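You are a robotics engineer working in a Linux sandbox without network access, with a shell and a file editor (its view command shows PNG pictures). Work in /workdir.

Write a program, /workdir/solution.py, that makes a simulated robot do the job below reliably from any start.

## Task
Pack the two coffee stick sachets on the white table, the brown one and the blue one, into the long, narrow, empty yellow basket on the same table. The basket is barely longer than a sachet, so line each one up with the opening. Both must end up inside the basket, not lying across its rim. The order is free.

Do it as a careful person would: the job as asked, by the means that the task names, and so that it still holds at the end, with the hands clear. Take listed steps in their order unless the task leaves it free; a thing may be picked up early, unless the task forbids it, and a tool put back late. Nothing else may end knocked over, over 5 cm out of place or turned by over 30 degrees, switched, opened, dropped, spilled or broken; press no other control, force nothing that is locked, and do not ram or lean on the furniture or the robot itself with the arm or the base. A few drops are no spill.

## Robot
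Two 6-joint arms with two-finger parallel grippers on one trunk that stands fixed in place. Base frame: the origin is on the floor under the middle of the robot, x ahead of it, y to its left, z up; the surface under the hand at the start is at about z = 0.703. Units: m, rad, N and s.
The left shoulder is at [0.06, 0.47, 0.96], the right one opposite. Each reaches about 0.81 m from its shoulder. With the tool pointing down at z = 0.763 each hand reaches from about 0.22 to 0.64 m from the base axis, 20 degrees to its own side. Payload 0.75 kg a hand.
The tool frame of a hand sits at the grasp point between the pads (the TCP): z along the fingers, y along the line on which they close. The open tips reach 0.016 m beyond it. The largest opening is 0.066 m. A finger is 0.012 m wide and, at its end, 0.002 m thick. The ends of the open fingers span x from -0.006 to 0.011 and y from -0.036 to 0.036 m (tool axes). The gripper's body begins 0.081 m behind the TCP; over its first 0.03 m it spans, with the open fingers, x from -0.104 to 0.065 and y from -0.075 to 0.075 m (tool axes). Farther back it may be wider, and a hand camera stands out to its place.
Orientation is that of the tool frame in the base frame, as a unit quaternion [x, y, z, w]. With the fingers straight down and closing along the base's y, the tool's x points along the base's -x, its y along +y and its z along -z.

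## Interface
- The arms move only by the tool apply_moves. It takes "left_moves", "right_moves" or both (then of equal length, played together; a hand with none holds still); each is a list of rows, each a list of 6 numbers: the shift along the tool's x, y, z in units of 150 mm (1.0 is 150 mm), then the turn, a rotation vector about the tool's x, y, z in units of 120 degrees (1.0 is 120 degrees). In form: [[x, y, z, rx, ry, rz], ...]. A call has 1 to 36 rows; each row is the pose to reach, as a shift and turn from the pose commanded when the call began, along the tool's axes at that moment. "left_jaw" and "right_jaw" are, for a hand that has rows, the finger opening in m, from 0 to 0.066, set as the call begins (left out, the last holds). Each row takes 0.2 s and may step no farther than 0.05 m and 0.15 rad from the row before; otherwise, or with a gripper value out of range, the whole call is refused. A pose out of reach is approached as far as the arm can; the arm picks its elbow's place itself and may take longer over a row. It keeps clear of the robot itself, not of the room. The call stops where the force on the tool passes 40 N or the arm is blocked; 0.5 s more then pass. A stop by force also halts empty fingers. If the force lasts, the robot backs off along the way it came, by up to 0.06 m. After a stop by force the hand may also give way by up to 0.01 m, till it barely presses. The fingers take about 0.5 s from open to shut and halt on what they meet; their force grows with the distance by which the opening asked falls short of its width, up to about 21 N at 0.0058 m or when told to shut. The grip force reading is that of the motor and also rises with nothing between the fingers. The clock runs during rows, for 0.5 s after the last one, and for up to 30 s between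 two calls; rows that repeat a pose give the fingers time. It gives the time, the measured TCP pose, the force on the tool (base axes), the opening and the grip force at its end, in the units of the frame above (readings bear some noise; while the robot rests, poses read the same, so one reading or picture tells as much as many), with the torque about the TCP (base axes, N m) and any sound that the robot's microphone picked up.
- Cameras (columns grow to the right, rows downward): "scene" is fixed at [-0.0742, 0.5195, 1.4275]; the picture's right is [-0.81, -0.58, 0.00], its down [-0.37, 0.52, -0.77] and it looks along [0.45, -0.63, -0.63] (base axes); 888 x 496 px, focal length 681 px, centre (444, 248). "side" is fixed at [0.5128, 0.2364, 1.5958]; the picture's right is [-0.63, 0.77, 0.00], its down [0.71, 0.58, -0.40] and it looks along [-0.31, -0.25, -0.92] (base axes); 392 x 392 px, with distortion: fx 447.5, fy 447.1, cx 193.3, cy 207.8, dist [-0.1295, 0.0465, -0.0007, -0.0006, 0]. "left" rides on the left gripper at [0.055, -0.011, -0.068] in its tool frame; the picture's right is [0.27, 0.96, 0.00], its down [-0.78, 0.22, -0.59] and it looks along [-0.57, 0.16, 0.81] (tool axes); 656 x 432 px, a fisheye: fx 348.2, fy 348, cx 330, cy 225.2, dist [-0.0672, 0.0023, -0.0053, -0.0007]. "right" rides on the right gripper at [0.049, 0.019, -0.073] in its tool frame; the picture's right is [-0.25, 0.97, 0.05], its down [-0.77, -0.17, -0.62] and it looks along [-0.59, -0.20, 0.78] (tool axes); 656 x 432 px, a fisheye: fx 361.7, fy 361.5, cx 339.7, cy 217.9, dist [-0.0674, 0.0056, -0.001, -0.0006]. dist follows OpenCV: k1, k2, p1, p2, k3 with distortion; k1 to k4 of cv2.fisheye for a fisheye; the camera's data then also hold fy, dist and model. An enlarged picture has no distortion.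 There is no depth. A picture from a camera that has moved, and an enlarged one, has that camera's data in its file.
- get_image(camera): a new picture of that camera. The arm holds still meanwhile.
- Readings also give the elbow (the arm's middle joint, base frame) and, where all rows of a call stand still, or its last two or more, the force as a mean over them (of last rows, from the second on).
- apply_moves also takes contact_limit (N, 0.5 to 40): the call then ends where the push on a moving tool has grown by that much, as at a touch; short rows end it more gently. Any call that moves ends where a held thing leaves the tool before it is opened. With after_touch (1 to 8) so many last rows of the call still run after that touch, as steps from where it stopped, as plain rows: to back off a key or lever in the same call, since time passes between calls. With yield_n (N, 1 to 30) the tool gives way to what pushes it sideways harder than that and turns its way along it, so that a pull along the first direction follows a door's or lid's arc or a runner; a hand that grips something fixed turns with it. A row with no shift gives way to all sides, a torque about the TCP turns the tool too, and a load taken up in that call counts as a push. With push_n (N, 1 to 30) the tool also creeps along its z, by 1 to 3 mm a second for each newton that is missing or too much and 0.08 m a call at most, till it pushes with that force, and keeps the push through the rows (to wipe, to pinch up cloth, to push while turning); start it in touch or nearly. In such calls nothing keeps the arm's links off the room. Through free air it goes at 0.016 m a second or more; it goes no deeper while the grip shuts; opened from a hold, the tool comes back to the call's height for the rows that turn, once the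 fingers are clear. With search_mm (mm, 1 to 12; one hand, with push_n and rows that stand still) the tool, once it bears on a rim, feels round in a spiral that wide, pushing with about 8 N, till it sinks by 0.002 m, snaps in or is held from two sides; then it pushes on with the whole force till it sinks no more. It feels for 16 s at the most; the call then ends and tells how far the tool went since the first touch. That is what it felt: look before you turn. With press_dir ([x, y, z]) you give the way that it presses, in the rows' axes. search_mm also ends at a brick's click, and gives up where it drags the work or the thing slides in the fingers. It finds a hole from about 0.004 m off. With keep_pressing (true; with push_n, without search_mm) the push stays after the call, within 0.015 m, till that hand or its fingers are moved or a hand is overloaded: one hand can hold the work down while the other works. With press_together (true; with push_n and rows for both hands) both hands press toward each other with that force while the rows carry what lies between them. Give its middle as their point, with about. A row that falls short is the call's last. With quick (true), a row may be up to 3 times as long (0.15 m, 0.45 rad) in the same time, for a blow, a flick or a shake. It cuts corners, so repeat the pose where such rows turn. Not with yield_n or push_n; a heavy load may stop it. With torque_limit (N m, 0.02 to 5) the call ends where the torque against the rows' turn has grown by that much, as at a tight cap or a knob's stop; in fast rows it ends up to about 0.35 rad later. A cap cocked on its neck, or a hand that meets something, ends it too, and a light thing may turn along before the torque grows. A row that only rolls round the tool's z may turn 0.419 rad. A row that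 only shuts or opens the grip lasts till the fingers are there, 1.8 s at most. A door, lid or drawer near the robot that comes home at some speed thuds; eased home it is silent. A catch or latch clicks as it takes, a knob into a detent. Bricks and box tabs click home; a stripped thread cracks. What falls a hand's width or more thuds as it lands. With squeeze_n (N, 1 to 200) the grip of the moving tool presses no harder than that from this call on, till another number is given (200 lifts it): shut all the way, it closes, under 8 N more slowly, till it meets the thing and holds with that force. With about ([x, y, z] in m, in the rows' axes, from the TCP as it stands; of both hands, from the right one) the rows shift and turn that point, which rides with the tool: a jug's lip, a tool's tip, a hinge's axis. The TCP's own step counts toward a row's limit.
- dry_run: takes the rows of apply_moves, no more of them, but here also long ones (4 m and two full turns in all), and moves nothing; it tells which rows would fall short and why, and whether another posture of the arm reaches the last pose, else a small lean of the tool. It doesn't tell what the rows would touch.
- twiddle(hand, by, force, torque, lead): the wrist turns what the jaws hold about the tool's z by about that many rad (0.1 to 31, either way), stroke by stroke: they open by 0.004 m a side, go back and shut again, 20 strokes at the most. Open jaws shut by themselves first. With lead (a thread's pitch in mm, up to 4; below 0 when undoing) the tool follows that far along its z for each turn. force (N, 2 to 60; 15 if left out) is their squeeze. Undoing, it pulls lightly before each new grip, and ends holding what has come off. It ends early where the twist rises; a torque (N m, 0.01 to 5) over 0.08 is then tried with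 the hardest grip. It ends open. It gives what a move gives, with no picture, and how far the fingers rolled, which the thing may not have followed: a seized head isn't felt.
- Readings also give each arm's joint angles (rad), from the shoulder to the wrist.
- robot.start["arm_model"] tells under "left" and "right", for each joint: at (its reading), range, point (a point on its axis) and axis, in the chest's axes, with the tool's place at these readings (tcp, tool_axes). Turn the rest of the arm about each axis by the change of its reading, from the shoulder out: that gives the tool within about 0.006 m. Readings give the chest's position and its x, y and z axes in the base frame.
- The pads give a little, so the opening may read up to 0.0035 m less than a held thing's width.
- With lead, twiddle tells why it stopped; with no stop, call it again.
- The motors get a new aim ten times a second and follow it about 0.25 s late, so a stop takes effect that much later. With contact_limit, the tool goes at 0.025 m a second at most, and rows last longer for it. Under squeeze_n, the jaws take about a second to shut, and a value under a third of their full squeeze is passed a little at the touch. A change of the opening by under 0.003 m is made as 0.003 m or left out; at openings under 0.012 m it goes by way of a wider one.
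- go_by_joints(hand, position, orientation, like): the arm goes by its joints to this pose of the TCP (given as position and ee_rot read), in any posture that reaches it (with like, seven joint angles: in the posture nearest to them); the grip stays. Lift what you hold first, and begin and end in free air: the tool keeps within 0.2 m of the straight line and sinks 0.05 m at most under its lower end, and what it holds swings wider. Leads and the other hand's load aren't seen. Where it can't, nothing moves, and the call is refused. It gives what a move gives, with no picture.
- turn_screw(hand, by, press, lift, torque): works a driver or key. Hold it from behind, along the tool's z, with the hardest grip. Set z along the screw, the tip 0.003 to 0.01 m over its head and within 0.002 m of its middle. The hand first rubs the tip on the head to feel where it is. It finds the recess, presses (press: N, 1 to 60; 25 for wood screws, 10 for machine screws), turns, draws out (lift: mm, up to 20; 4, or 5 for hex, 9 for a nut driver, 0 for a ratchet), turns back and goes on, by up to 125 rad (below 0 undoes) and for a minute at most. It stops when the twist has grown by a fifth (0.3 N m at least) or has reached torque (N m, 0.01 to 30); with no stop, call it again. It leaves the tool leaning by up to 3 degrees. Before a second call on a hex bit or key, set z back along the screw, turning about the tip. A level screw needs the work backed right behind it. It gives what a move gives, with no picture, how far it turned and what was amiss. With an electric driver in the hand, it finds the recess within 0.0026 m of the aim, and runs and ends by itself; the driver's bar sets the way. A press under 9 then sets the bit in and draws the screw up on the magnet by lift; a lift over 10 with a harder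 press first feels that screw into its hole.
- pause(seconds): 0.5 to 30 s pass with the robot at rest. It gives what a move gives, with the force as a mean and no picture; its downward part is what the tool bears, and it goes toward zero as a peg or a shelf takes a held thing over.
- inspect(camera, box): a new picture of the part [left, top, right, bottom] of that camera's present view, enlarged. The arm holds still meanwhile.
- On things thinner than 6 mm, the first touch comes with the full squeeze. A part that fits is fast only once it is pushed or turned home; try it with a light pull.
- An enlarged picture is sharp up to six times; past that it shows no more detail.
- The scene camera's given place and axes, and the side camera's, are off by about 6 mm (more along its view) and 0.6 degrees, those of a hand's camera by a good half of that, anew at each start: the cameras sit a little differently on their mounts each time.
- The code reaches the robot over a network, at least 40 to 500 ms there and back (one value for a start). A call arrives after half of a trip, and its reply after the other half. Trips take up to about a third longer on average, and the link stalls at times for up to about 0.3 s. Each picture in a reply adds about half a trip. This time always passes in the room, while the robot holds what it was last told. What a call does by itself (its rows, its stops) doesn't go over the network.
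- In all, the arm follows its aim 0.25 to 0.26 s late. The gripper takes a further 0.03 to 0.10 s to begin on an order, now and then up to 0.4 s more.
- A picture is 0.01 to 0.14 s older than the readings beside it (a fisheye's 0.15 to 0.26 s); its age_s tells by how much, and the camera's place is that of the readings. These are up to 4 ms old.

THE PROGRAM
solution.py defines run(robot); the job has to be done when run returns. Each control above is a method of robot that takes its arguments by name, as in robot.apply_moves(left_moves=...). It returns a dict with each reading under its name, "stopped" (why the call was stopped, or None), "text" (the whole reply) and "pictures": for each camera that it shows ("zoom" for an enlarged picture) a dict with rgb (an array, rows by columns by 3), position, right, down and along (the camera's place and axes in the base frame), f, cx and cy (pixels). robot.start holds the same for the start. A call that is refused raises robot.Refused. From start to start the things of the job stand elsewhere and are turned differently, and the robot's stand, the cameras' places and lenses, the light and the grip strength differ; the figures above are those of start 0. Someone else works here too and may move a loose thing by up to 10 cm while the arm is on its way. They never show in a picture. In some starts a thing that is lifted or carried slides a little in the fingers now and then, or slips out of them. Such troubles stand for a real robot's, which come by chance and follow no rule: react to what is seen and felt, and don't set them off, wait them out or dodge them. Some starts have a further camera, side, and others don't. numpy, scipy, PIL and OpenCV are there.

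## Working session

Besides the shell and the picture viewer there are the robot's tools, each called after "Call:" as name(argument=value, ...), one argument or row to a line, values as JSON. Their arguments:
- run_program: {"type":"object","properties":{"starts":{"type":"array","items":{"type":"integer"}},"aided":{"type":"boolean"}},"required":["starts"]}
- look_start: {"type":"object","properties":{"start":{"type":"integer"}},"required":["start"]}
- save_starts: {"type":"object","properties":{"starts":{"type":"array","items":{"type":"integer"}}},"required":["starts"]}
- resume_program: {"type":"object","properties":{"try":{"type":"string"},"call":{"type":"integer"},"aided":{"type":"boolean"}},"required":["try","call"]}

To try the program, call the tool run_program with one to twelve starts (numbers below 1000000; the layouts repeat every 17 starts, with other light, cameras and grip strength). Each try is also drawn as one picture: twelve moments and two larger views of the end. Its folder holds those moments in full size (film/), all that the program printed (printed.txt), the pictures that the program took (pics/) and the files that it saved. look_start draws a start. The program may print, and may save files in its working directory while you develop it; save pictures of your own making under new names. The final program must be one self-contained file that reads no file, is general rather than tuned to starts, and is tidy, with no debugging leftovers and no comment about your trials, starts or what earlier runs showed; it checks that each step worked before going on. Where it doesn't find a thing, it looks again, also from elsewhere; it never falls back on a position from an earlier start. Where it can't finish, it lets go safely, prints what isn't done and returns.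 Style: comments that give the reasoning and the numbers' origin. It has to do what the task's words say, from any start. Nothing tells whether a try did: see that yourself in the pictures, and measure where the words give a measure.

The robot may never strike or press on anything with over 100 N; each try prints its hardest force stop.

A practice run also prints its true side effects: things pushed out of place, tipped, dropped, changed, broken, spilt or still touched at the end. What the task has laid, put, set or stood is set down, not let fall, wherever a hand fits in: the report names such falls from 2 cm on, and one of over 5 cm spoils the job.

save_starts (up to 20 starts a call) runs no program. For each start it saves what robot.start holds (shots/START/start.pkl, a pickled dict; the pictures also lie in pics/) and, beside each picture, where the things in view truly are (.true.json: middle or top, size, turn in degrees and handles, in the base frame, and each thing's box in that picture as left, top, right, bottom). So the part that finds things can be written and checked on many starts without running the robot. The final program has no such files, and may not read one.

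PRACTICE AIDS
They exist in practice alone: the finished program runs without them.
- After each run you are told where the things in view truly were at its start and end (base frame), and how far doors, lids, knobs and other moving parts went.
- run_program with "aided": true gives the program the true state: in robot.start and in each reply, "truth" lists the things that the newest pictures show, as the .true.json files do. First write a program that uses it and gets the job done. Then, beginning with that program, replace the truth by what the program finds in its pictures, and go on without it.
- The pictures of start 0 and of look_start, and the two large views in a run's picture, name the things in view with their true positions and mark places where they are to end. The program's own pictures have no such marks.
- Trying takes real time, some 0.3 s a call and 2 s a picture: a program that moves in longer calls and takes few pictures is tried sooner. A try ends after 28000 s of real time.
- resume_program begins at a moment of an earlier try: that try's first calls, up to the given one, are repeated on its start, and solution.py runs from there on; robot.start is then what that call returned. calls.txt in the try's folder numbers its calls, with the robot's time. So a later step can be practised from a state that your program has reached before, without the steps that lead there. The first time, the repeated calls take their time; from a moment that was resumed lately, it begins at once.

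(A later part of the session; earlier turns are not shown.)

Call:
run_program(
  starts=[110,111,112,113,114,115,116,117],
  aided=true,
)

```text
start 110: the program ran to its end; ended at 164 s after 113 calls; force stops 0; side effects: none; picture: runs/020_start110/film.png
truly, at the start (base frame, m): coffee stick middle [0.445, 0.155, 0.728], turned 84.0 degrees; yellow basket middle [0.435, -0.047, 0.739], turned 5.0 degrees; coffee stick middle [0.438, 0.101, 0.728], turned 84.0 degrees; green noodle cooker cook key middle [0.452, -0.167, 0.969], slid to -0.0 (shut 0.0, open 0.003); green noodle cooker water key middle [0.45, -0.222, 0.969], slid to -0.0 (shut 0.0, open 0.003); green noodle cooker stop key middle [0.448, -0.277, 0.969], slid to -0.0 (shut 0.0, open 0.003); green noodle cooker middle [0.47, -0.223, 0.837], turned -92.0 degrees; blue plate middle [0.442, 0.128, 0.718], turned 174.0 degrees; green noodle cooker tank middle [0.616, -0.229, 0.856], turned -92.0 degrees; bowl lid carton middle [0.714, 0.08, 1.097], turned 178.0 degrees; napkin box middle [0.724, 0.08, 0.853], turned 178.0 degrees; bag with spare napkins middle [0.674, 0.076, 1.301]
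truly, at the end (base frame, m): coffee stick middle [0.435, -0.063, 0.717], turned 93.0 degrees; yellow basket middle [0.433, -0.045, 0.739], turned 5.0 degrees; coffee stick middle [0.435, -0.059, 0.725], turned 97.0 degrees; green noodle cooker stop key middle [0.448, -0.277, 0.969], slid to -0.0 (shut 0.0, open 0.003); green noodle cooker water key middle [0.45, -0.222, 0.969], slid to -0.0 (shut 0.0, open 0.003); green noodle cooker cook key middle [0.452, -0.167, 0.969], slid to -0.0 (shut 0.0, open 0.003); blue plate middle [0.442, 0.128, 0.718], turned 174.0 degrees; kettle switch middle [0.466, -0.507, 0.983], turned to 0.0 degrees (shut 0.0, open 14.0); green noodle cooker middle [0.47, -0.223, 0.837], turned -92.0 degrees; bowl lid carton middle [0.714, 0.08, 1.097], turned 178.0 degrees; electric kettle middle [0.542, -0.49, 1.036], turned -167.0 degrees; kettle lid middle [0.564, -0.486, 1.114], turned to -0.0 degrees (shut 0.0, open 82.0); napkin box middle [0.724, 0.08, 0.853], turned 178.0 degrees; black tea box middle [0.443, -0.611, 0.958], turned -166.0 degrees; kettle base middle [0.567, -0.484, 0.956], turned -167.0 degrees
truly, parts that move: green noodle cooker cook key slides from 0 (shut) to 3 (open) mm: -0 at the start, -0 to -0 on the way, -0 at the end; green noodle cooker water key slides from 0 (shut) to 3 (open) mm: -0 at the start, -0 to -0 on the way, -0 at the end; green noodle cooker stop key slides from 0 (shut) to 3 (open) mm: -0 at the start, -0 to -0 on the way, -0 at the end; kettle switch turns from 0 (shut) to 14 (open) degrees: 0 at the start, 0 to 0 on the way, 0 at the end; kettle lid turns from 0 (shut) to 82 (open) degrees: -0 at the start, -0 to -0 on the way, -0 at the end
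Both sachets lie in the basket.

start 111: the program ran to its end; ended at 172 s after 154 calls; force stops 0; side effects: none; picture: runs/020_start111/film.png
truly, at the start (base frame, m): coffee stick middle [0.376, 0.26, 0.725], turned 82.0 degrees; yellow basket middle [0.421, 0.071, 0.739], turned 9.0 degrees; coffee stick middle [0.362, 0.249, 0.733], turned -48.0 degrees; green noodle cooker cook key middle [0.439, -0.052, 0.97], slid to -0.0 (shut 0.0, open 0.003); green noodle cooker water key middle [0.446, -0.106, 0.97], slid to -0.0 (shut 0.0, open 0.003); green noodle cooker stop key middle [0.452, -0.161, 0.97], slid to -0.0 (shut 0.0, open 0.003); green noodle cooker middle [0.466, -0.104, 0.838], turned -83.0 degrees; green noodle cooker tank middle [0.611, -0.087, 0.857], turned -83.0 degrees; blue plate middle [0.375, 0.253, 0.72], turned 172.0 degrees; bowl lid carton middle [0.661, 0.233, 1.101], turned -173.0 degrees; napkin box middle [0.671, 0.234, 0.857], turned -173.0 degrees; kettle switch middle [0.505, -0.386, 0.984], turned to 0.0 degrees (shut 0.0, open 14.0); paper cup carton middle [0.758, -0.078, 0.94], turned -83.0 degrees; electric kettle middle [0.578, -0.357, 1.037], turned -158.0 degrees; kettle base middle [0.602, -0.348, 0.957], turned -158.0 degrees; blackout curtain middle [0.321, 0.736, 1.236], its own corners [[0.758, 0.784, 0.059], [-0.083, 0.689, 0.054], [-0.12, 0.685, 2.419], [0.721, 0.782, 2.426]], 1% lying open
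truly, at the end (base frame, m): coffee stick middle [0.417, 0.083, 0.718], turned -82.0 degrees; yellow basket middle [0.418, 0.075, 0.739], turned 8.0 degrees; coffee stick middle [0.422, 0.056, 0.718], turned -84.0 degrees; blue plate middle [0.375, 0.253, 0.72], turned 172.0 degrees; green noodle cooker cook key middle [0.439, -0.052, 0.97], slid to -0.0 (shut 0.0, open 0.003); green noodle cooker stop key middle [0.452, -0.161, 0.97], slid to -0.0 (shut 0.0, open 0.003); green noodle cooker water key middle [0.446, -0.106, 0.97], slid to -0.0 (shut 0.0, open 0.003); kettle switch middle [0.505, -0.386, 0.984], turned to 0.0 degrees (shut 0.0, open 14.0); bowl lid carton middle [0.661, 0.233, 1.101], turned -173.0 degrees; napkin box middle [0.671, 0.234, 0.857], turned -173.0 degrees; green noodle cooker middle [0.466, -0.104, 0.838], turned -83.0 degrees; black tea box middle [0.492, -0.486, 0.96], turned -176.0 degrees; electric kettle middle [0.578, -0.357, 1.037], turned -158.0 degrees; kettle lid middle [0.599, -0.349, 1.115], turned to -0.0 degrees (shut 0.0, open 82.0); kettle base middle [0.602, -0.348, 0.957], turned -158.0 degrees; green noodle cooker tank middle [0.611, -0.087, 0.857], turned -83.0 degrees
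truly, parts that move: green noodle cooker cook key slides from 0 (shut) to 3 (open) mm: -0 at the start, -0 to -0 on the way, -0 at the end; green noodle cooker water key slides from 0 (shut) to 3 (open) mm: -0 at the start, -0 to -0 on the way, -0 at the end; green noodle cooker stop key slides from 0 (shut) to 3 (open) mm: -0 at the start, -0 to -0 on the way, -0 at the end; kettle switch turns from 0 (shut) to 14 (open) degrees: 0 at the start, 0 to 0 on the way, 0 at the end; kettle lid turns from 0 (shut) to 82 (open) degrees: -0 at the start, -0 to -0 on the way, -0 at the end
Setback: a move was stopped (stopped in row 6 (left hand): the held thing left the tool; the commanded pose is now the measured one).
Both sachets lie in the basket.

start 112: the program ran to its end; ended at 141 s after 108 calls; force stops 0; side effects: none; picture: runs/020_start112/film.png
truly, at the start (base frame, m): coffee stick middle [0.386, 0.129, 0.727], turned -88.0 degrees; yellow basket middle [0.424, -0.044, 0.738], turned 173.0 degrees; coffee stick middle [0.387, 0.075, 0.727], turned -88.0 degrees; green noodle cooker cook key middle [0.386, -0.185, 0.967], slid to -0.0 (shut 0.0, open 0.003); green noodle cooker water key middle [0.383, -0.24, 0.967], slid to -0.0 (shut 0.0, open 0.003); green noodle cooker stop key middle [0.38, -0.295, 0.967], slid to -0.0 (shut 0.0, open 0.003); green noodle cooker middle [0.403, -0.242, 0.835], turned -93.0 degrees; green noodle cooker tank middle [0.549, -0.25, 0.854], turned -93.0 degrees; bowl lid carton middle [0.653, 0.058, 1.081], turned 177.0 degrees; bag with spare napkins middle [0.613, 0.054, 1.276]; blue plate middle [0.386, 0.102, 0.716], turned -178.0 degrees; paper cup carton middle [0.696, -0.265, 0.947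], turned -93.0 degrees; kettle switch middle [0.394, -0.526, 0.981], turned to 0.0 degrees (shut 0.0, open 14.0); electric kettle middle [0.471, -0.51, 1.034], turned -168.0 degrees; napkin box middle [0.662, 0.057, 0.849], turned 177.0 degrees; kettle lid middle [0.493, -0.506, 1.112], turned to -0.0 degrees (shut 0.0, open 82.0)
truly, at the end (base frame, m): coffee stick middle [0.421, -0.046, 0.715], turned -93.0 degrees; yellow basket middle [0.423, -0.042, 0.738], turned 172.0 degrees; coffee stick middle [0.42, -0.054, 0.723], turned -99.0 degrees; green noodle cooker water key middle [0.383, -0.24, 0.967], slid to -0.0 (shut 0.0, open 0.003); green noodle cooker stop key middle [0.38, -0.295, 0.967], slid to -0.0 (shut 0.0, open 0.003); green noodle cooker cook key middle [0.386, -0.185, 0.967], slid to -0.0 (shut 0.0, open 0.003); blue plate middle [0.386, 0.102, 0.716], turned -178.0 degrees; green noodle cooker middle [0.403, -0.242, 0.835], turned -93.0 degrees; kettle switch middle [0.394, -0.526, 0.981], turned to 0.0 degrees (shut 0.0, open 14.0); bowl lid carton middle [0.653, 0.058, 1.081], turned 177.0 degrees; electric kettle middle [0.471, -0.51, 1.034], turned -168.0 degrees; kettle lid middle [0.493, -0.506, 1.112], turned to -0.0 degrees (shut 0.0, open 82.0); napkin box middle [0.662, 0.057, 0.849], turned 177.0 degrees; kettle base middle [0.496, -0.505, 0.954], turned -168.0 degrees; green noodle cooker tank middle [0.549, -0.25, 0.854], turned -93.0 degrees; black tea box middle [0.363, -0.624, 0.956], turned -168.0 degrees
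truly, parts that move: green noodle cooker cook key slides from 0 (shut) to 3 (open) mm: -0 at the start, -0 to -0 on the way, -0 at the end; green noodle cooker water key slides from 0 (shut) to 3 (open) mm: -0 at the start, -0 to -0 on the way, -0 at the end; green noodle cooker stop key slides from 0 (shut) to 3 (open) mm: -0 at the start, -0 to -0 on the way, -0 at the end; kettle switch turns from 0 (shut) to 14 (open) degrees: 0 at the start, 0 to 0 on the way, 0 at the end; kettle lid turns from 0 (shut) to 82 (open) degrees: -0 at the start, -0 to -0 on the way, -0 at the end
Both sachets lie in the basket.

start 113: the program ran to its end; ended at 160 s after 115 calls; force stops 0; side effects: none; picture: runs/020_start113/film.png
truly, at the start (base frame, m): coffee stick middle [0.41, 0.177, 0.717], turned 100.0 degrees; yellow basket middle [0.388, -0.008, 0.723], turned 160.0 degrees; coffee stick middle [0.41, 0.178, 0.71], turned -83.0 degrees; green noodle cooker cook key middle [0.405, -0.133, 0.954], slid to -0.0 (shut 0.0, open 0.003); green noodle cooker water key middle [0.4, -0.188, 0.954], slid to -0.0 (shut 0.0, open 0.003); green noodle cooker stop key middle [0.395, -0.243, 0.954], slid to -0.0 (shut 0.0, open 0.003); green noodle cooker middle [0.42, -0.19, 0.822], turned -95.0 degrees; blue plate middle [0.411, 0.17, 0.704], turned -173.0 degrees; green noodle cooker tank middle [0.566, -0.203, 0.842], turned -95.0 degrees; bowl lid carton middle [0.679, 0.101, 1.088], turned 175.0 degrees; napkin box middle [0.689, 0.1, 0.84], turned 175.0 degrees; paper cup carton middle [0.712, -0.223, 0.944], turned -95.0 degrees; bulk barley tea box middle [0.42, 0.402, 0.554], turned -95.0 degrees; blackout curtain middle [0.447,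 0.662, 1.221], its own corners [[0.885, 0.621, 0.043], [0.043, 0.698, 0.039], [0.005, 0.701, 2.404], [0.849, 0.627, 2.41]], 1% lying open; kettle switch middle [0.402, -0.474, 0.968], turned to 0.0 degrees (shut 0.0, open 14.0); electric kettle middle [0.479, -0.46, 1.021], turned -170.0 degrees
truly, at the end (base frame, m): coffee stick middle [0.384, -0.021, 0.702], turned 71.0 degrees; yellow basket middle [0.388, -0.008, 0.723], turned 160.0 degrees; coffee stick middle [0.385, -0.019, 0.71], turned -109.0 degrees; green noodle cooker stop key middle [0.395, -0.243, 0.954], slid to -0.0 (shut 0.0, open 0.003); green noodle cooker water key middle [0.4, -0.188, 0.954], slid to -0.0 (shut 0.0, open 0.003); green noodle cooker cook key middle [0.405, -0.133, 0.954], slid to -0.0 (shut 0.0, open 0.003); blue plate middle [0.409, 0.171, 0.704], turned -174.0 degrees; kettle switch middle [0.402, -0.474, 0.968], turned to 0.0 degrees (shut 0.0, open 14.0); kettle lid middle [0.501, -0.457, 1.1], turned to -0.0 degrees (shut 0.0, open 82.0); electric kettle middle [0.479, -0.46, 1.021], turned -170.0 degrees; green noodle cooker middle [0.42, -0.19, 0.822], turned -95.0 degrees; black tea box middle [0.382, -0.568, 0.944], turned 158.0 degrees; kettle base middle [0.504, -0.456, 0.942], turned -170.0 degrees; bowl lid carton middle [0.679, 0.101, 1.088], turned 175.0 degrees; napkin box middle [0.689, 0.1, 0.84], turned 175.0 degrees; green noodle cooker tank middle [0.566, -0.203, 0.842], turned -95.0 degrees
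truly, parts that move: green noodle cooker cook key slides from 0 (shut) to 3 (open) mm: -0 at the start, -0 to -0 on the way, -0 at the end; green noodle cooker water key slides from 0 (shut) to 3 (open) mm: -0 at the start, -0 to -0 on the way, -0 at the end; green noodle cooker stop key slides from 0 (shut) to 3 (open) mm: -0 at the start, -0 to -0 on the way, -0 at the end; kettle switch turns from 0 (shut) to 14 (open) degrees: 0 at the start, 0 to 0 on the way, 0 at the end; kettle lid turns from 0 (shut) to 82 (open) degrees: -0 at the start, -0 to -0 on the way, -0 at the end
Both sachets lie in the basket.

start 114: the program ran to its end; ended at 155 s after 118 calls; force stops 0; side effects: none; picture: runs/020_start114/film.png
truly, at the start (base frame, m): coffee stick middle [0.395, 0.166, 0.727], turned -101.0 degrees; yellow basket middle [0.361, 0.029, 0.735], turned -177.0 degrees; coffee stick middle [0.398, 0.182, 0.723], turned -101.0 degrees; green noodle cooker cook key middle [0.404, -0.108, 0.967], slid to -0.0 (shut 0.0, open 0.003); green noodle cooker water key middle [0.402, -0.163, 0.967], slid to -0.0 (shut 0.0, open 0.003); green noodle cooker stop key middle [0.401, -0.218, 0.967], slid to -0.0 (shut 0.0, open 0.003); green noodle cooker middle [0.422, -0.163, 0.835], turned -92.0 degrees; blue plate middle [0.397, 0.175, 0.716], turned 169.0 degrees; green noodle cooker tank middle [0.568, -0.168, 0.854], turned -92.0 degrees; bowl lid carton middle [0.665, 0.141, 1.103], turned 178.0 degrees; blackout curtain middle [0.404, 0.689, 1.233], its own corners [[0.843, 0.671, 0.056], [-0.002, 0.703, 0.051], [-0.04, 0.704, 2.417], [0.807, 0.676, 2.423]], 1% lying open; napkin box middle [0.676, 0.141, 0.854], turned 178.0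 degrees; bulk barley tea box middle [0.39, 0.428, 0.566], turned -92.0 degrees
truly, at the end (base frame, m): coffee stick middle [0.362, 0.027, 0.714], turned -87.0 degrees; yellow basket middle [0.361, 0.029, 0.735], turned -177.0 degrees; coffee stick middle [0.362, 0.028, 0.722], turned -88.0 degrees; green noodle cooker stop key middle [0.401, -0.218, 0.967], slid to -0.0 (shut 0.0, open 0.003); green noodle cooker water key middle [0.402, -0.163, 0.967], slid to -0.0 (shut 0.0, open 0.003); green noodle cooker cook key middle [0.404, -0.108, 0.967], slid to -0.0 (shut 0.0, open 0.003); blue plate middle [0.397, 0.175, 0.716], turned 169.0 degrees; black tea box middle [0.382, -0.53, 0.957], turned 178.0 degrees; electric kettle middle [0.496, -0.43, 1.034], turned -167.0 degrees; kettle lid middle [0.518, -0.426, 1.112], turned to -0.0 degrees (shut 0.0, open 82.0); bowl lid carton middle [0.665, 0.141, 1.103], turned 178.0 degrees; green noodle cooker middle [0.422, -0.163, 0.835], turned -92.0 degrees; kettle base middle [0.521, -0.424, 0.954], turned -167.0 degrees; napkin box middle [0.676, 0.141, 0.854], turned 178.0 degrees; green noodle cooker tank middle [0.568, -0.168, 0.854], turned -92.0 degrees
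truly, parts that move: green noodle cooker cook key slides from 0 (shut) to 3 (open) mm: -0 at the start, -0 to -0 on the way, -0 at the end; green noodle cooker water key slides from 0 (shut) to 3 (open) mm: -0 at the start, -0 to -0 on the way, -0 at the end; green noodle cooker stop key slides from 0 (shut) to 3 (open) mm: -0 at the start, -0 to -0 on the way, -0 at the end; kettle switch turns from 0 (shut) to 14 (open) degrees: 0 at the start, 0 to 0 on the way, 0 at the end; kettle lid turns from 0 (shut) to 82 (open) degrees: -0 at the start, -0 to -0 on the way, -0 at the end
Both sachets lie in the basket.

start 115: the program ran to its end; ended at 129 s after 114 calls; force stops 0; side effects: none; picture: runs/020_start115/film.png
truly, at the start (base frame, m): coffee stick middle [0.362, 0.243, 0.713], turned -110.0 degrees; yellow basket middle [0.405, 0.071, 0.719], turned 1.0 degrees; coffee stick middle [0.362, 0.244, 0.706], turned -96.0 degrees; green noodle cooker cook key middle [0.433, -0.074, 0.95], slid to -0.0 (shut 0.0, open 0.003); green noodle cooker water key middle [0.438, -0.128, 0.95], slid to -0.0 (shut 0.0, open 0.003); green noodle cooker stop key middle [0.444, -0.183, 0.95], slid to -0.0 (shut 0.0, open 0.003); green noodle cooker middle [0.458, -0.126, 0.819], turned -84.0 degrees; blue plate middle [0.361, 0.237, 0.7], turned 174.0 degrees; blackout curtain middle [0.325, 0.716, 1.217], its own corners [[0.763, 0.757, 0.039], [-0.079, 0.675, 0.035], [-0.117, 0.671, 2.4], [0.726, 0.757, 2.407]], 1% lying open; green noodle cooker tank middle [0.603, -0.112, 0.838], turned -84.0 degrees; bowl lid carton middle [0.658, 0.208, 1.1], turned -174.0 degrees; napkin box middle [0.668, 0.209, 0.844], turned -174.0 degrees
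truly, at the end (base frame, m): coffee stick middle [0.404, 0.071, 0.698], turned -89.0 degrees; yellow basket middle [0.404, 0.071, 0.719], turned 1.0 degrees; coffee stick middle [0.405, 0.07, 0.705], turned -89.0 degrees; green noodle cooker stop key middle [0.444, -0.183, 0.95], slid to -0.0 (shut 0.0, open 0.003); blue plate middle [0.361, 0.237, 0.7], turned 173.0 degrees; green noodle cooker water key middle [0.438, -0.128, 0.95], slid to -0.0 (shut 0.0, open 0.003); green noodle cooker cook key middle [0.433, -0.074, 0.95], slid to -0.0 (shut 0.0, open 0.003); bowl lid carton middle [0.658, 0.208, 1.1], turned -174.0 degrees; kettle switch middle [0.494, -0.409, 0.964], turned to 0.0 degrees (shut 0.0, open 14.0); napkin box middle [0.668, 0.209, 0.844], turned -174.0 degrees; black tea box middle [0.468, -0.495, 0.94], turned -174.0 degrees; kettle lid middle [0.588, -0.373, 1.096], turned to -0.0 degrees (shut 0.0, open 82.0); electric kettle middle [0.567, -0.381, 1.017], turned -159.0 degrees; green noodle cooker middle [0.458, -0.126, 0.819], turned -84.0 degrees; bag with spare napkins middle [0.61, 0.196, 1.306]; kettle base middle [0.591, -0.372, 0.938], turned -159.0 degrees
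truly, parts that move: green noodle cooker cook key slides from 0 (shut) to 3 (open) mm: -0 at the start, -0 to -0 on the way, -0 at the end; green noodle cooker water key slides from 0 (shut) to 3 (open) mm: -0 at the start, -0 to -0 on the way, -0 at the end; green noodle cooker stop key slides from 0 (shut) to 3 (open) mm: -0 at the start, -0 to -0 on the way, -0 at the end; kettle switch turns from 0 (shut) to 14 (open) degrees: 0 at the start, 0 to 0 on the way, 0 at the end; kettle lid turns from 0 (shut) to 82 (open) degrees: -0 at the start, -0 to -0 on the way, -0 at the end
Both sachets lie in the basket.

start 116: the program ran to its end; ended at 147 s after 113 calls; force stops 0; side effects: none; picture: runs/020_start116/film.png
truly, at the start (base frame, m): coffee stick middle [0.349, 0.2, 0.715], turned -92.0 degrees; yellow basket middle [0.368, 0.028, 0.724], turned -174.0 degrees; coffee stick middle [0.349, 0.215, 0.709], turned -43.0 degrees; green noodle cooker cook key middle [0.373, -0.1, 0.955], slid to -0.0 (shut 0.0, open 0.003); green noodle cooker water key middle [0.373, -0.155, 0.955], slid to -0.0 (shut 0.0, open 0.003); green noodle cooker stop key middle [0.374, -0.21, 0.955], slid to -0.0 (shut 0.0, open 0.003); green noodle cooker middle [0.393, -0.155, 0.823], turned -90.0 degrees; bowl lid carton middle [0.625, 0.158, 1.095], turned -180.0 degrees; blue plate middle [0.348, 0.207, 0.705], turned -170.0 degrees; green noodle cooker tank middle [0.539, -0.154, 0.842], turned -90.0 degrees; napkin box middle [0.635, 0.158, 0.848], turned -180.0 degrees; bag with spare napkins middle [0.585, 0.152, 1.292]; blackout curtain middle [0.343, 0.696, 1.221], its own corners [[0.783, 0.695, 0.044], [-0.063, 0.695, 0.039], [-0.101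, 0.695, 2.405], [0.746, 0.698, 2.411]], 1% lying open; paper cup carton middle [0.687, -0.162, 0.947], turned -90.0 degrees; kettle switch middle [0.401, -0.439, 0.969], turned to 0.0 degrees (shut 0.0, open 14.0); electric kettle middle [0.477, -0.419, 1.022], turned -165.0 degrees
truly, at the end (base frame, m): coffee stick middle [0.372, 0.015, 0.703], turned -84.0 degrees; yellow basket middle [0.37, 0.028, 0.724], turned -174.0 degrees; coffee stick middle [0.369, 0.038, 0.703], turned -83.0 degrees; green noodle cooker stop key middle [0.374, -0.21, 0.955], slid to -0.0 (shut 0.0, open 0.003); green noodle cooker water key middle [0.373, -0.155, 0.955], slid to -0.0 (shut 0.0, open 0.003); green noodle cooker cook key middle [0.373, -0.1, 0.955], slid to -0.0 (shut 0.0, open 0.003); blue plate middle [0.347, 0.207, 0.705], turned -170.0 degrees; kettle switch middle [0.401, -0.439, 0.969], turned to 0.0 degrees (shut 0.0, open 14.0); bowl lid carton middle [0.625, 0.158, 1.095], turned -180.0 degrees; kettle lid middle [0.498, -0.414, 1.1], turned to -0.0 degrees (shut 0.0, open 82.0); electric kettle middle [0.477, -0.419, 1.022], turned -165.0 degrees; black tea box middle [0.367, -0.522, 0.946], turned 0.0 degrees; napkin box middle [0.635, 0.158, 0.848], turned -180.0 degrees; green noodle cooker middle [0.393, -0.155, 0.823], turned -90.0 degrees; kettle base middle [0.502, -0.412, 0.942], turned -165.0 degrees; bag with spare napkins middle [0.585, 0.152, 1.292]
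truly, parts that move: green noodle cooker cook key slides from 0 (shut) to 3 (open) mm: -0 at the start, -0 to -0 on the way, -0 at the end; green noodle cooker water key slides from 0 (shut) to 3 (open) mm: -0 at the start, -0 to -0 on the way, -0 at the end; green noodle cooker stop key slides from 0 (shut) to 3 (open) mm: -0 at the start, -0 to -0 on the way, -0 at the end; kettle switch turns from 0 (shut) to 14 (open) degrees: 0 at the start, 0 to 0 on the way, 0 at the end; kettle lid turns from 0 (shut) to 82 (open) degrees: -0 at the start, -0 to -0 on the way, -0 at the end
Both sachets lie in the basket.

start 117: the program ran to its end; ended at 149 s after 123 calls; force stops 0; side effects: none; picture: runs/020_start117/film.png
truly, at the start (base frame, m): coffee stick middle [0.438, 0.096, 0.717], turned -101.0 degrees; yellow basket middle [0.505, -0.058, 0.73], turned -166.0 degrees; coffee stick middle [0.442, 0.117, 0.712], turned -101.0 degrees; green noodle cooker cook key middle [0.457, -0.177, 0.962], slid to -0.0 (shut 0.0, open 0.003); green noodle cooker water key middle [0.457, -0.232, 0.962], slid to -0.0 (shut 0.0, open 0.003); green noodle cooker stop key middle [0.457, -0.287, 0.962], slid to -0.0 (shut 0.0, open 0.003); green noodle cooker middle [0.477, -0.232, 0.831], turned -90.0 degrees; bowl lid carton middle [0.711, 0.081, 1.075], turned 180.0 degrees; blue plate middle [0.441, 0.115, 0.713], turned 169.0 degrees; green noodle cooker tank middle [0.623, -0.232, 0.85], turned -90.0 degrees; napkin box middle [0.72, 0.081, 0.839], turned 180.0 degrees; blackout curtain middle [0.43, 0.62, 1.229], its own corners [[0.87, 0.616, 0.052], [0.024, 0.62, 0.047], [-0.014, 0.62, 2.412], [0.833, 0.62, 2.419]], 1% lying open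; bag with spare napkins middle [0.67, 0.074, 1.277]
truly, at the end (base frame, m): coffee stick middle [0.505, -0.067, 0.71], turned -78.0 degrees; yellow basket middle [0.501, -0.049, 0.73], turned -167.0 degrees; coffee stick middle [0.499, -0.04, 0.71], turned -81.0 degrees; green noodle cooker water key middle [0.457, -0.232, 0.962], slid to -0.0 (shut 0.0, open 0.003); green noodle cooker stop key middle [0.457, -0.287, 0.962], slid to -0.0 (shut 0.0, open 0.003); green noodle cooker cook key middle [0.457, -0.177, 0.962], slid to -0.0 (shut 0.0, open 0.003); blue plate middle [0.444, 0.117, 0.713], turned 168.0 degrees; green noodle cooker middle [0.477, -0.232, 0.831], turned -90.0 degrees; bowl lid carton middle [0.711, 0.081, 1.075], turned 180.0 degrees; napkin box middle [0.72, 0.081, 0.839], turned 180.0 degrees; electric kettle middle [0.559, -0.496, 1.029], turned -165.0 degrees; kettle lid middle [0.581, -0.491, 1.108], turned to -0.0 degrees (shut 0.0, open 82.0)
truly, parts that move: green noodle cooker cook key slides from 0 (shut) to 3 (open) mm: -0 at the start, -0 to -0 on the way, -0 at the end; green noodle cooker water key slides from 0 (shut) to 3 (open) mm: -0 at the start, -0 to -0 on the way, -0 at the end; green noodle cooker stop key slides from 0 (shut) to 3 (open) mm: -0 at the start, -0 to -0 on the way, -0 at the end; kettle lid turns from 0 (shut) to 82 (open) degrees: -0 at the start, -0 to -0 on the way, -0 at the end
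Both sachets lie in the basket.
```

```bash
cd /workdir && sed -n 1,300p dev/vis.py
```

```text
# The things' proportions as the camera sees them, in sachet lengths. They come in
# matching sizes, and the length itself is measured at each start.
SACHET = np.array([1.0, 0.174, 0.058])
SACHET_BEVEL = 0.026
BASKET = np.array([1.094, 0.634, 0.513])  # outside
BASKET_CORNER, BASKET_FOOT = 0.106, 0.07  # radii of its upright edges and of its foot
PLATE_RIM = 0.19  # height of the plate's outline, in radii; the plate serves as a landmark
SACHETS = ("brown", "blue")

# The middle between the fingertips in the tool frame. The fingers toe in, so they pinch here.
PINCH = np.array([0.0033, 0.0, 0.016])

# Weights of red, green and blue under which each thing stands out from what is behind it.
CONTRAST = {"brown": (1, -1.2, 0.2), "blue": (-1, 0, 0.7), "basket": (0, 0.8, -1),
            "plate": (-1, 0, 1), "finger": (0, -1, 0)}


def ring(count):
    angles = (np.arange(count) + 0.5) * 2 * np.pi / count
    return np.stack([np.cos(angles), np.sin(angles), np.zeros(count)], 1)


def sachet_points():
    """Corners of a bevelled box of unit length, about its middle."""
    ball = np.vstack([ring(8) * np.cos(a) + UP * np.sin(a) for a in np.radians([-67.5, -22.5, 22.5, 67.5])])
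    ball /= np.abs(ball).max(0)
    return np.sign(ball) * (SACHET / 2 - SACHET_BEVEL) + ball * SACHET_BEVEL


def basket_points():
    """Two rings on the basket's rounded foot and one on its rim, about the middle of its base."""
    around = ring(24) / np.cos(np.pi / 24)
    wall = np.sign(around) * (BASKET / 2 - BASKET_CORNER) + around * BASKET_CORNER
    foot = [wall + BASKET_FOOT * (up * UP - inset * around) for inset, up in ((0.55, 0.06), (0.06, 0.55))]
    return np.vstack(foot + [wall + BASKET[2] * UP])


SACHET_POINTS, BASKET_POINTS = sachet_points(), basket_points()


def sachet_axes(values):
    """A sachet's length, width and thickness axes, from its x, y, z, yaw, pitch and roll."""
    return Rotation.from_euler("ZYX", values[3:6]).as_matrix()


def sachet_shape(values):
    return values[:3] + values[6] * SACHET_POINTS @ sachet_axes(values).T


def basket_shape(values):
    x, y, yaw, table, length = values
    return [x, y, table] + length * BASKET_POINTS @ turn(yaw * UP).T


def plate_shape(values):
    x, y, radius, table = values
    return [x, y, table + PLATE_RIM * radius] + radius * ring(90)


def finger_points(side, opening, heights):
    """Corners of a finger at these heights over its tip, in the tool frame.

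    It is a wedge; the tip's size and the faces' slopes are read off the hand camera's pictures.
    """
    return np.array([PINCH + [x, side * (opening / 2 + y), -h] for h in heights
                     for x in (0.005 + 0.2 * h, -0.005 - 0.37 * h) for y in (0.0015 + 0.447 * h, 0.1 * h)])


def outline(points):
    """The outline of convex points seen from the origin: its edges' ends, as indices, and outward normals."""
    middle = unit(unit(points).mean(0))
    across = unit(np.cross(middle, [0.0, 1.0, 0.0]))
    flat = points @ np.stack([across, np.cross(middle, across)], 1) / np.maximum(points @ middle, 1e-4)[:, None]
    first = cv2.convexHull((1000 * flat).astype(np.float32), returnPoints=False).ravel()
    second = np.roll(first, -1)
    normals = unit(np.cross(points[first], points[second]) + 1e-15)
    return first, second, normals * -np.sign(normals @ middle)[:, None]


def grow(mask, pixels):
    disc = cv2.getStructuringElement(cv2.MORPH_ELLIPSE, (2 * pixels + 1,) * 2)
    return cv2.dilate(mask.astype(np.uint8), disc) > 0


def filled(mask):
    """The convex hull of a mask."""
    hull = np.zeros(mask.shape, np.uint8)
    contours = cv2.findContours(mask.astype(np.uint8), cv2.RETR_EXTERNAL, cv2.CHAIN_APPROX_SIMPLE)[0]
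    if contours:
        cv2.fillConvexPoly(hull, cv2.convexHull(np.vstack(contours)), 1)
    return hull > 0


def despeckle(mask):
    return cv2.morphologyEx(mask.astype(np.uint8), cv2.MORPH_OPEN, np.ones((3, 3))) > 0


def blobs(mask, least):
    """The connected parts of a mask with at least so many pixels, the largest first."""
    _, labels, stats, _ = cv2.connectedComponentsWithStats(mask.astype(np.uint8))
    areas = stats[:, cv2.CC_STAT_AREA]
    return [labels == k for k in 1 + np.argsort(-areas[1:]) if areas[k] >= least]


def table_white(rgb):
    """The camera's colour cast: the warmest common hue among bright pixels (the plate is cooler)."""
    pixels = cv2.blur(rgb, (3, 3))[::3, ::3].reshape(-1, 3) + 1.0
    pixels = pixels[pixels.max(1) < 253]
    pixels = pixels[pixels.min(1) > 0.6 * np.percentile(pixels.min(1), 97)]
    cool = np.log(pixels[:, 2] / pixels[:, 0])
    counts, bins = np.histogram(cool, 70, (-0.35, 0.35))
    counts = ndimage.gaussian_filter1d(counts.astype(float), 1.0)
    peak = np.flatnonzero((counts == ndimage.maximum_filter1d(counts, 7)) & (counts >= 0.4 * counts.max()))[0]
    white = np.median(pixels[np.argsort(np.abs(cool - bins[peak:peak + 2].mean()))[:500]], axis=0)
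    return white / white.mean()


class View:
    """One picture of the hand's fisheye camera, with the joint angles and the opening it was taken at."""

    def __init__(self, picture, q, opening, white):
        self.q, self.opening = q, opening
        self.centre = np.array([picture["cx"], picture["cy"]])
        self.focal = np.array([picture["f"], picture.get("fy", picture["f"])])
        self.angles = np.linspace(0, 1.5, 600)  # the lens as a table: angle off the axis against radius
        self.radii = self.angles * np.polyval(np.r_[1, picture["dist"]][::-1], self.angles ** 2)
        self.image = cv2.GaussianBlur((picture["rgb"] / white).astype(np.float32), (0, 0), 0.8)
        red, green, blue = cv2.split(self.image)
        total = red + green + blue
        self.light = total / np.percentile(total, 95)  # 1 is the lit table
        # Hue as the excess of red and of blue over green; the added 60 calms the grain in the dark.
        r, b = (red - green) / (total + 60), (blue - green) / (total + 60)
        # Glare pales the blue sachet almost to the plate's tint, which differs from camera to camera.
        cool = blue - red
        tint = np.percentile(np.r_[10, cool[(cool > 10) & (b - r < 0.15) & (self.light > 0.3)]], 80)
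        # The wide limits take in glare and shade; a true region also has some vivid pixels.
        self.masks = {"brown": (r > 0.035) & (b > -1.3 * r) & (b < 0.1 * r),
                      "blue": (b - r > 0.15) & (r < -0.06) | (cool > max(tint, 18) + 16),
                      "basket": (b < -0.12) & (r > -0.07 * b) & (r < -0.6 * b),
                      "plate": (cool > max(8, tint / 2)) & (self.light > 0.3)}
        self.vivid = {"brown": r > 0.06, "blue": b - r > 0.11, "basket": b < -0.2, "plate": self.masks["plate"]}
        self.dark = (np.hypot(r, b) < 0.06) & (self.light < 0.4)
        self.pale = (np.hypot(r, b) < 0.13) & (self.light > 0.2)  # the table and the plate, also in shade
        self.tabletop = filled(sum(blobs(self.pale & (self.light > 0.3), 2000), np.zeros_like(self.pale)))
        rows, columns = np.indices(red.shape)
        # Edges mean nothing at the frame, or outside the lens's circle about 1 rad off the axis.
        self.blind = np.hypot(columns - self.centre[0], rows - self.centre[1]) > 0.96 * self.focal[0]
        self.blind[:4] = self.blind[-4:] = self.blind[:, :4] = self.blind[:, -4:] = True
        self.hidden = self.blind.copy()  # the model adds what the fingers hide
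        self.found = {}  # each thing's region
        self.sightings = []  # thing, rays to its edge points, their outward directions
        self.fitted = set()  # the things whose outline matches their edges
        self.slots, self.terms = None, []  # this view's unknowns and equations in the model

    def rays(self, pixels):
        flat = (pixels - self.centre) / self.focal
        radius = np.linalg.norm(flat, axis=1) + 1e-12
        angle = np.interp(radius, self.radii, self.angles)
        return np.column_stack([flat * (np.sin(angle) / radius)[:, None], np.cos(angle)])

    def pixels(self, points):
        aside = np.linalg.norm(points[:, :2], axis=1) + 1e-12
        radius = np.interp(np.arctan2(aside, points[:, 2]), self.angles, self.radii)
        return points[:, :2] * (radius / aside)[:, None] * self.focal + self.centre

    def cover(self, points):
        """The pixels that a convex body covers; the lens bends its edges, so each is drawn in pieces."""
        first, second, _ = outline(points)
        border = self.pixels(np.vstack([np.linspace(a, b, 8) for a, b in zip(points[first], points[second])]))
        blank = np.zeros(self.light.shape, np.uint8)
        return cv2.fillPoly(blank, [np.round(border * 16).astype(np.int32)], 1, shift=4) > 0

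    def edges(self, mask, kind, hidden):
        """Rays to a region's outer edge, to a fraction of a pixel, and their outward directions."""
        contours = cv2.findContours(mask.astype(np.uint8), cv2.RETR_EXTERNAL, cv2.CHAIN_APPROX_NONE)[0]
        spots = np.vstack(contours)[:, 0]
        rays = self.rays(spots)
        # All the things are convex: what lies over 4 px inside the hull is print, glare or a cover.
        spots = spots[(rays @ outline(rays)[2].T).max(1) * self.focal[0] > -4]
        spots = spots[~hidden[spots[:, 1], spots[:, 0]]][::3]
        soft = cv2.GaussianBlur(mask.astype(np.float32), (0, 0), 2.0)
        inward = [cv2.Sobel(soft, -1, *axis)[spots[:, 1], spots[:, 0]] for axis in ((1, 0), (0, 1))]
        out = unit(1e-9 - np.stack(inward, 1))
        # The true edge is where the thing's colour falls off fastest, whatever the mask's limits.
        steps = np.arange(-3.5, 3.6, 0.5)
        lines = spots[:, None] + steps[:, None] * out[:, None]
        colour = self.image @ np.float32(CONTRAST[kind])
        fall = -np.diff(ndimage.map_coordinates(colour, lines.T[::-1], order=1, mode="nearest").T)
        sharp = fall.max(1) > (1.2 if kind == "plate" else 2.0)  # grey levels a step; shadows are softer
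        fall, spots, out = fall[sharp], spots[sharp], out[sharp]
        weight = np.maximum(fall - fall.max(1, keepdims=True) / 2, 0)
        spots = spots + out * (weight @ (steps[1:] - 0.25) / weight.sum(1))[:, None]
        rays = self.rays(spots)
        return rays, unit(self.rays(spots + out) - rays)


class Thing:
    """A thing for as long as it stays put: shape(values[slots]) are its corners.

    They are in the tool frame if it rides with the hand, and else in the base frame.
    """

    def __init__(self, kind, slots, shape, in_hand=False):
        self.kind, self.slots, self.shape, self.in_hand = kind, np.asarray(slots, int), shape, in_hand


class Model:
    """A least-squares fit, to the edges in all views, of the things' poses and the hand's errors.

    Each unknown has a slot in one vector, an expected value and a spread. A thing that has
    moved gets new slots, so the older views still count for the sizes and the hand's errors.
    """

    def __init__(self, arm, picture):
        """The picture, taken at the arm's present reading, tells how the camera sits on the hand."""
        self.arm = arm
        self.values, self.expected, self.spread = np.zeros((3, 0))
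        self.mount_place = arm.R.T @ (picture["position"] - arm.p)
        camera_axes = np.stack([picture[axis] for axis in ("right", "down", "along")], 1)
        self.mount_axes = turn(turn_vector(arm.R.T @ camera_axes))
        # These spreads follow the robot's data: the mount is off by about 4 mm and 0.35 degrees,
        # and the hand by 2 to 6 degrees, shared among six joints and a turn of the tool.
        self.mount = self.unknowns(np.zeros(6), [0.004] * 3 + [0.006] * 3)
        self.offsets = self.unknowns(np.zeros(9), [0.01, 0.015, 0.015] + [0.04] * 3 + [0.03] * 3)
        # Rough first values of the table's height, the sachets' length and the plate's radius.
        self.table_slot, self.length_slot, self.radius_slot = self.unknowns([0.703, 0.12, 0.088], [0.02, 0.01, 0.01])
        self.views, self.things, self.held = [], {}, None

    @property
    def table(self):
        return self.values[self.table_slot]

    @property
    def length(self):
        return self.values[self.length_slot]

    @property
    def rim(self):
        return self.table + BASKET[2] * self.length

    def pose(self, kind):
        """Place and axes of a sachet's middle (in the tool frame if it is held), or of the basket's base."""
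        values = self.values[self.things[kind].slots]
        if kind == "basket":
            return np.r_[values[:2], self.table], turn(values[2] * UP)
        return values[:3], sachet_axes(values)

    def corners(self, thing):
        return thing.shape(self.values[thing.slots])

    def unknowns(self, expected, spread):
        slots = len(self.values) + np.arange(len(expected))
        self.values, self.expected = np.r_[self.values, expected], np.r_[self.expected, expected]
        self.spread = np.r_[self.spread, spread]
        return slots

    # -- the hand and its camera; a view's slots are mount (6), joints (6), tool (3), wobble (6)

    def hand(self, q, errors=None):
        """The tool's true pose at these joint readings, by default with the newest view's errors."""
        errors = self.values[self.views[-1].slots] if errors is None else errors
        p, R, _ = self.arm.forward(q + errors[6:12])
        return p + errors[15:18], turn(errors[18:]) @ R @ turn(errors[12:15])

    def reading_for(self, p, R):
        """The reading at which the tool truly has this pose; the errors are small, so three rounds do."""
        path = self.arm.path(p, R, unwind=True)
        q = self.arm.q if path is None else path[-1]
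        for _ in range(3):
            (read_p, read_R, _), (true_p, true_R) = self.arm.forward(q), self.hand(q)
            reading = read_p + p - true_p, R @ true_R.T @ read_R
            q = self.arm.inverse(*reading, q)
        return reading

    def shoulder_slack(self, p, R):
        """The arm's shoulder_slack for a true pose; this is far quicker than going by way of the reading."""
        errors = self.values[self.offsets]
        return self.arm.shoulder_slack(p, R @ turn(-errors[6:])) + errors[1]

    def camera(self, view, in_hand=False, errors=None):
        errors = self.values[view.slots] if errors is None else errors
        place, axes = self.mount_place + errors[:3], turn(errors[3:6]) @ self.mount_axes
        if in_hand:
            return place, axes
        p, R = self.hand(view.q, errors)
        return p + R @ place, R @ axes

    def seen_from(self, view, thing):
        place, axes = self.camera(view, thing.in_hand)
        return (self.corners(thing) - place) @ axes

    def cover(self, view, thing):
        return view.cover(self.seen_from(view, thing))

    def on_level(self, view, mask, height=0.02):
        """x and y at which the rays through a region meet the level so high over the table."""
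        place, axes = self.camera(view)
        rays = view.rays(np.argwhere(mask)[::3, ::-1]) @ axes.T
```

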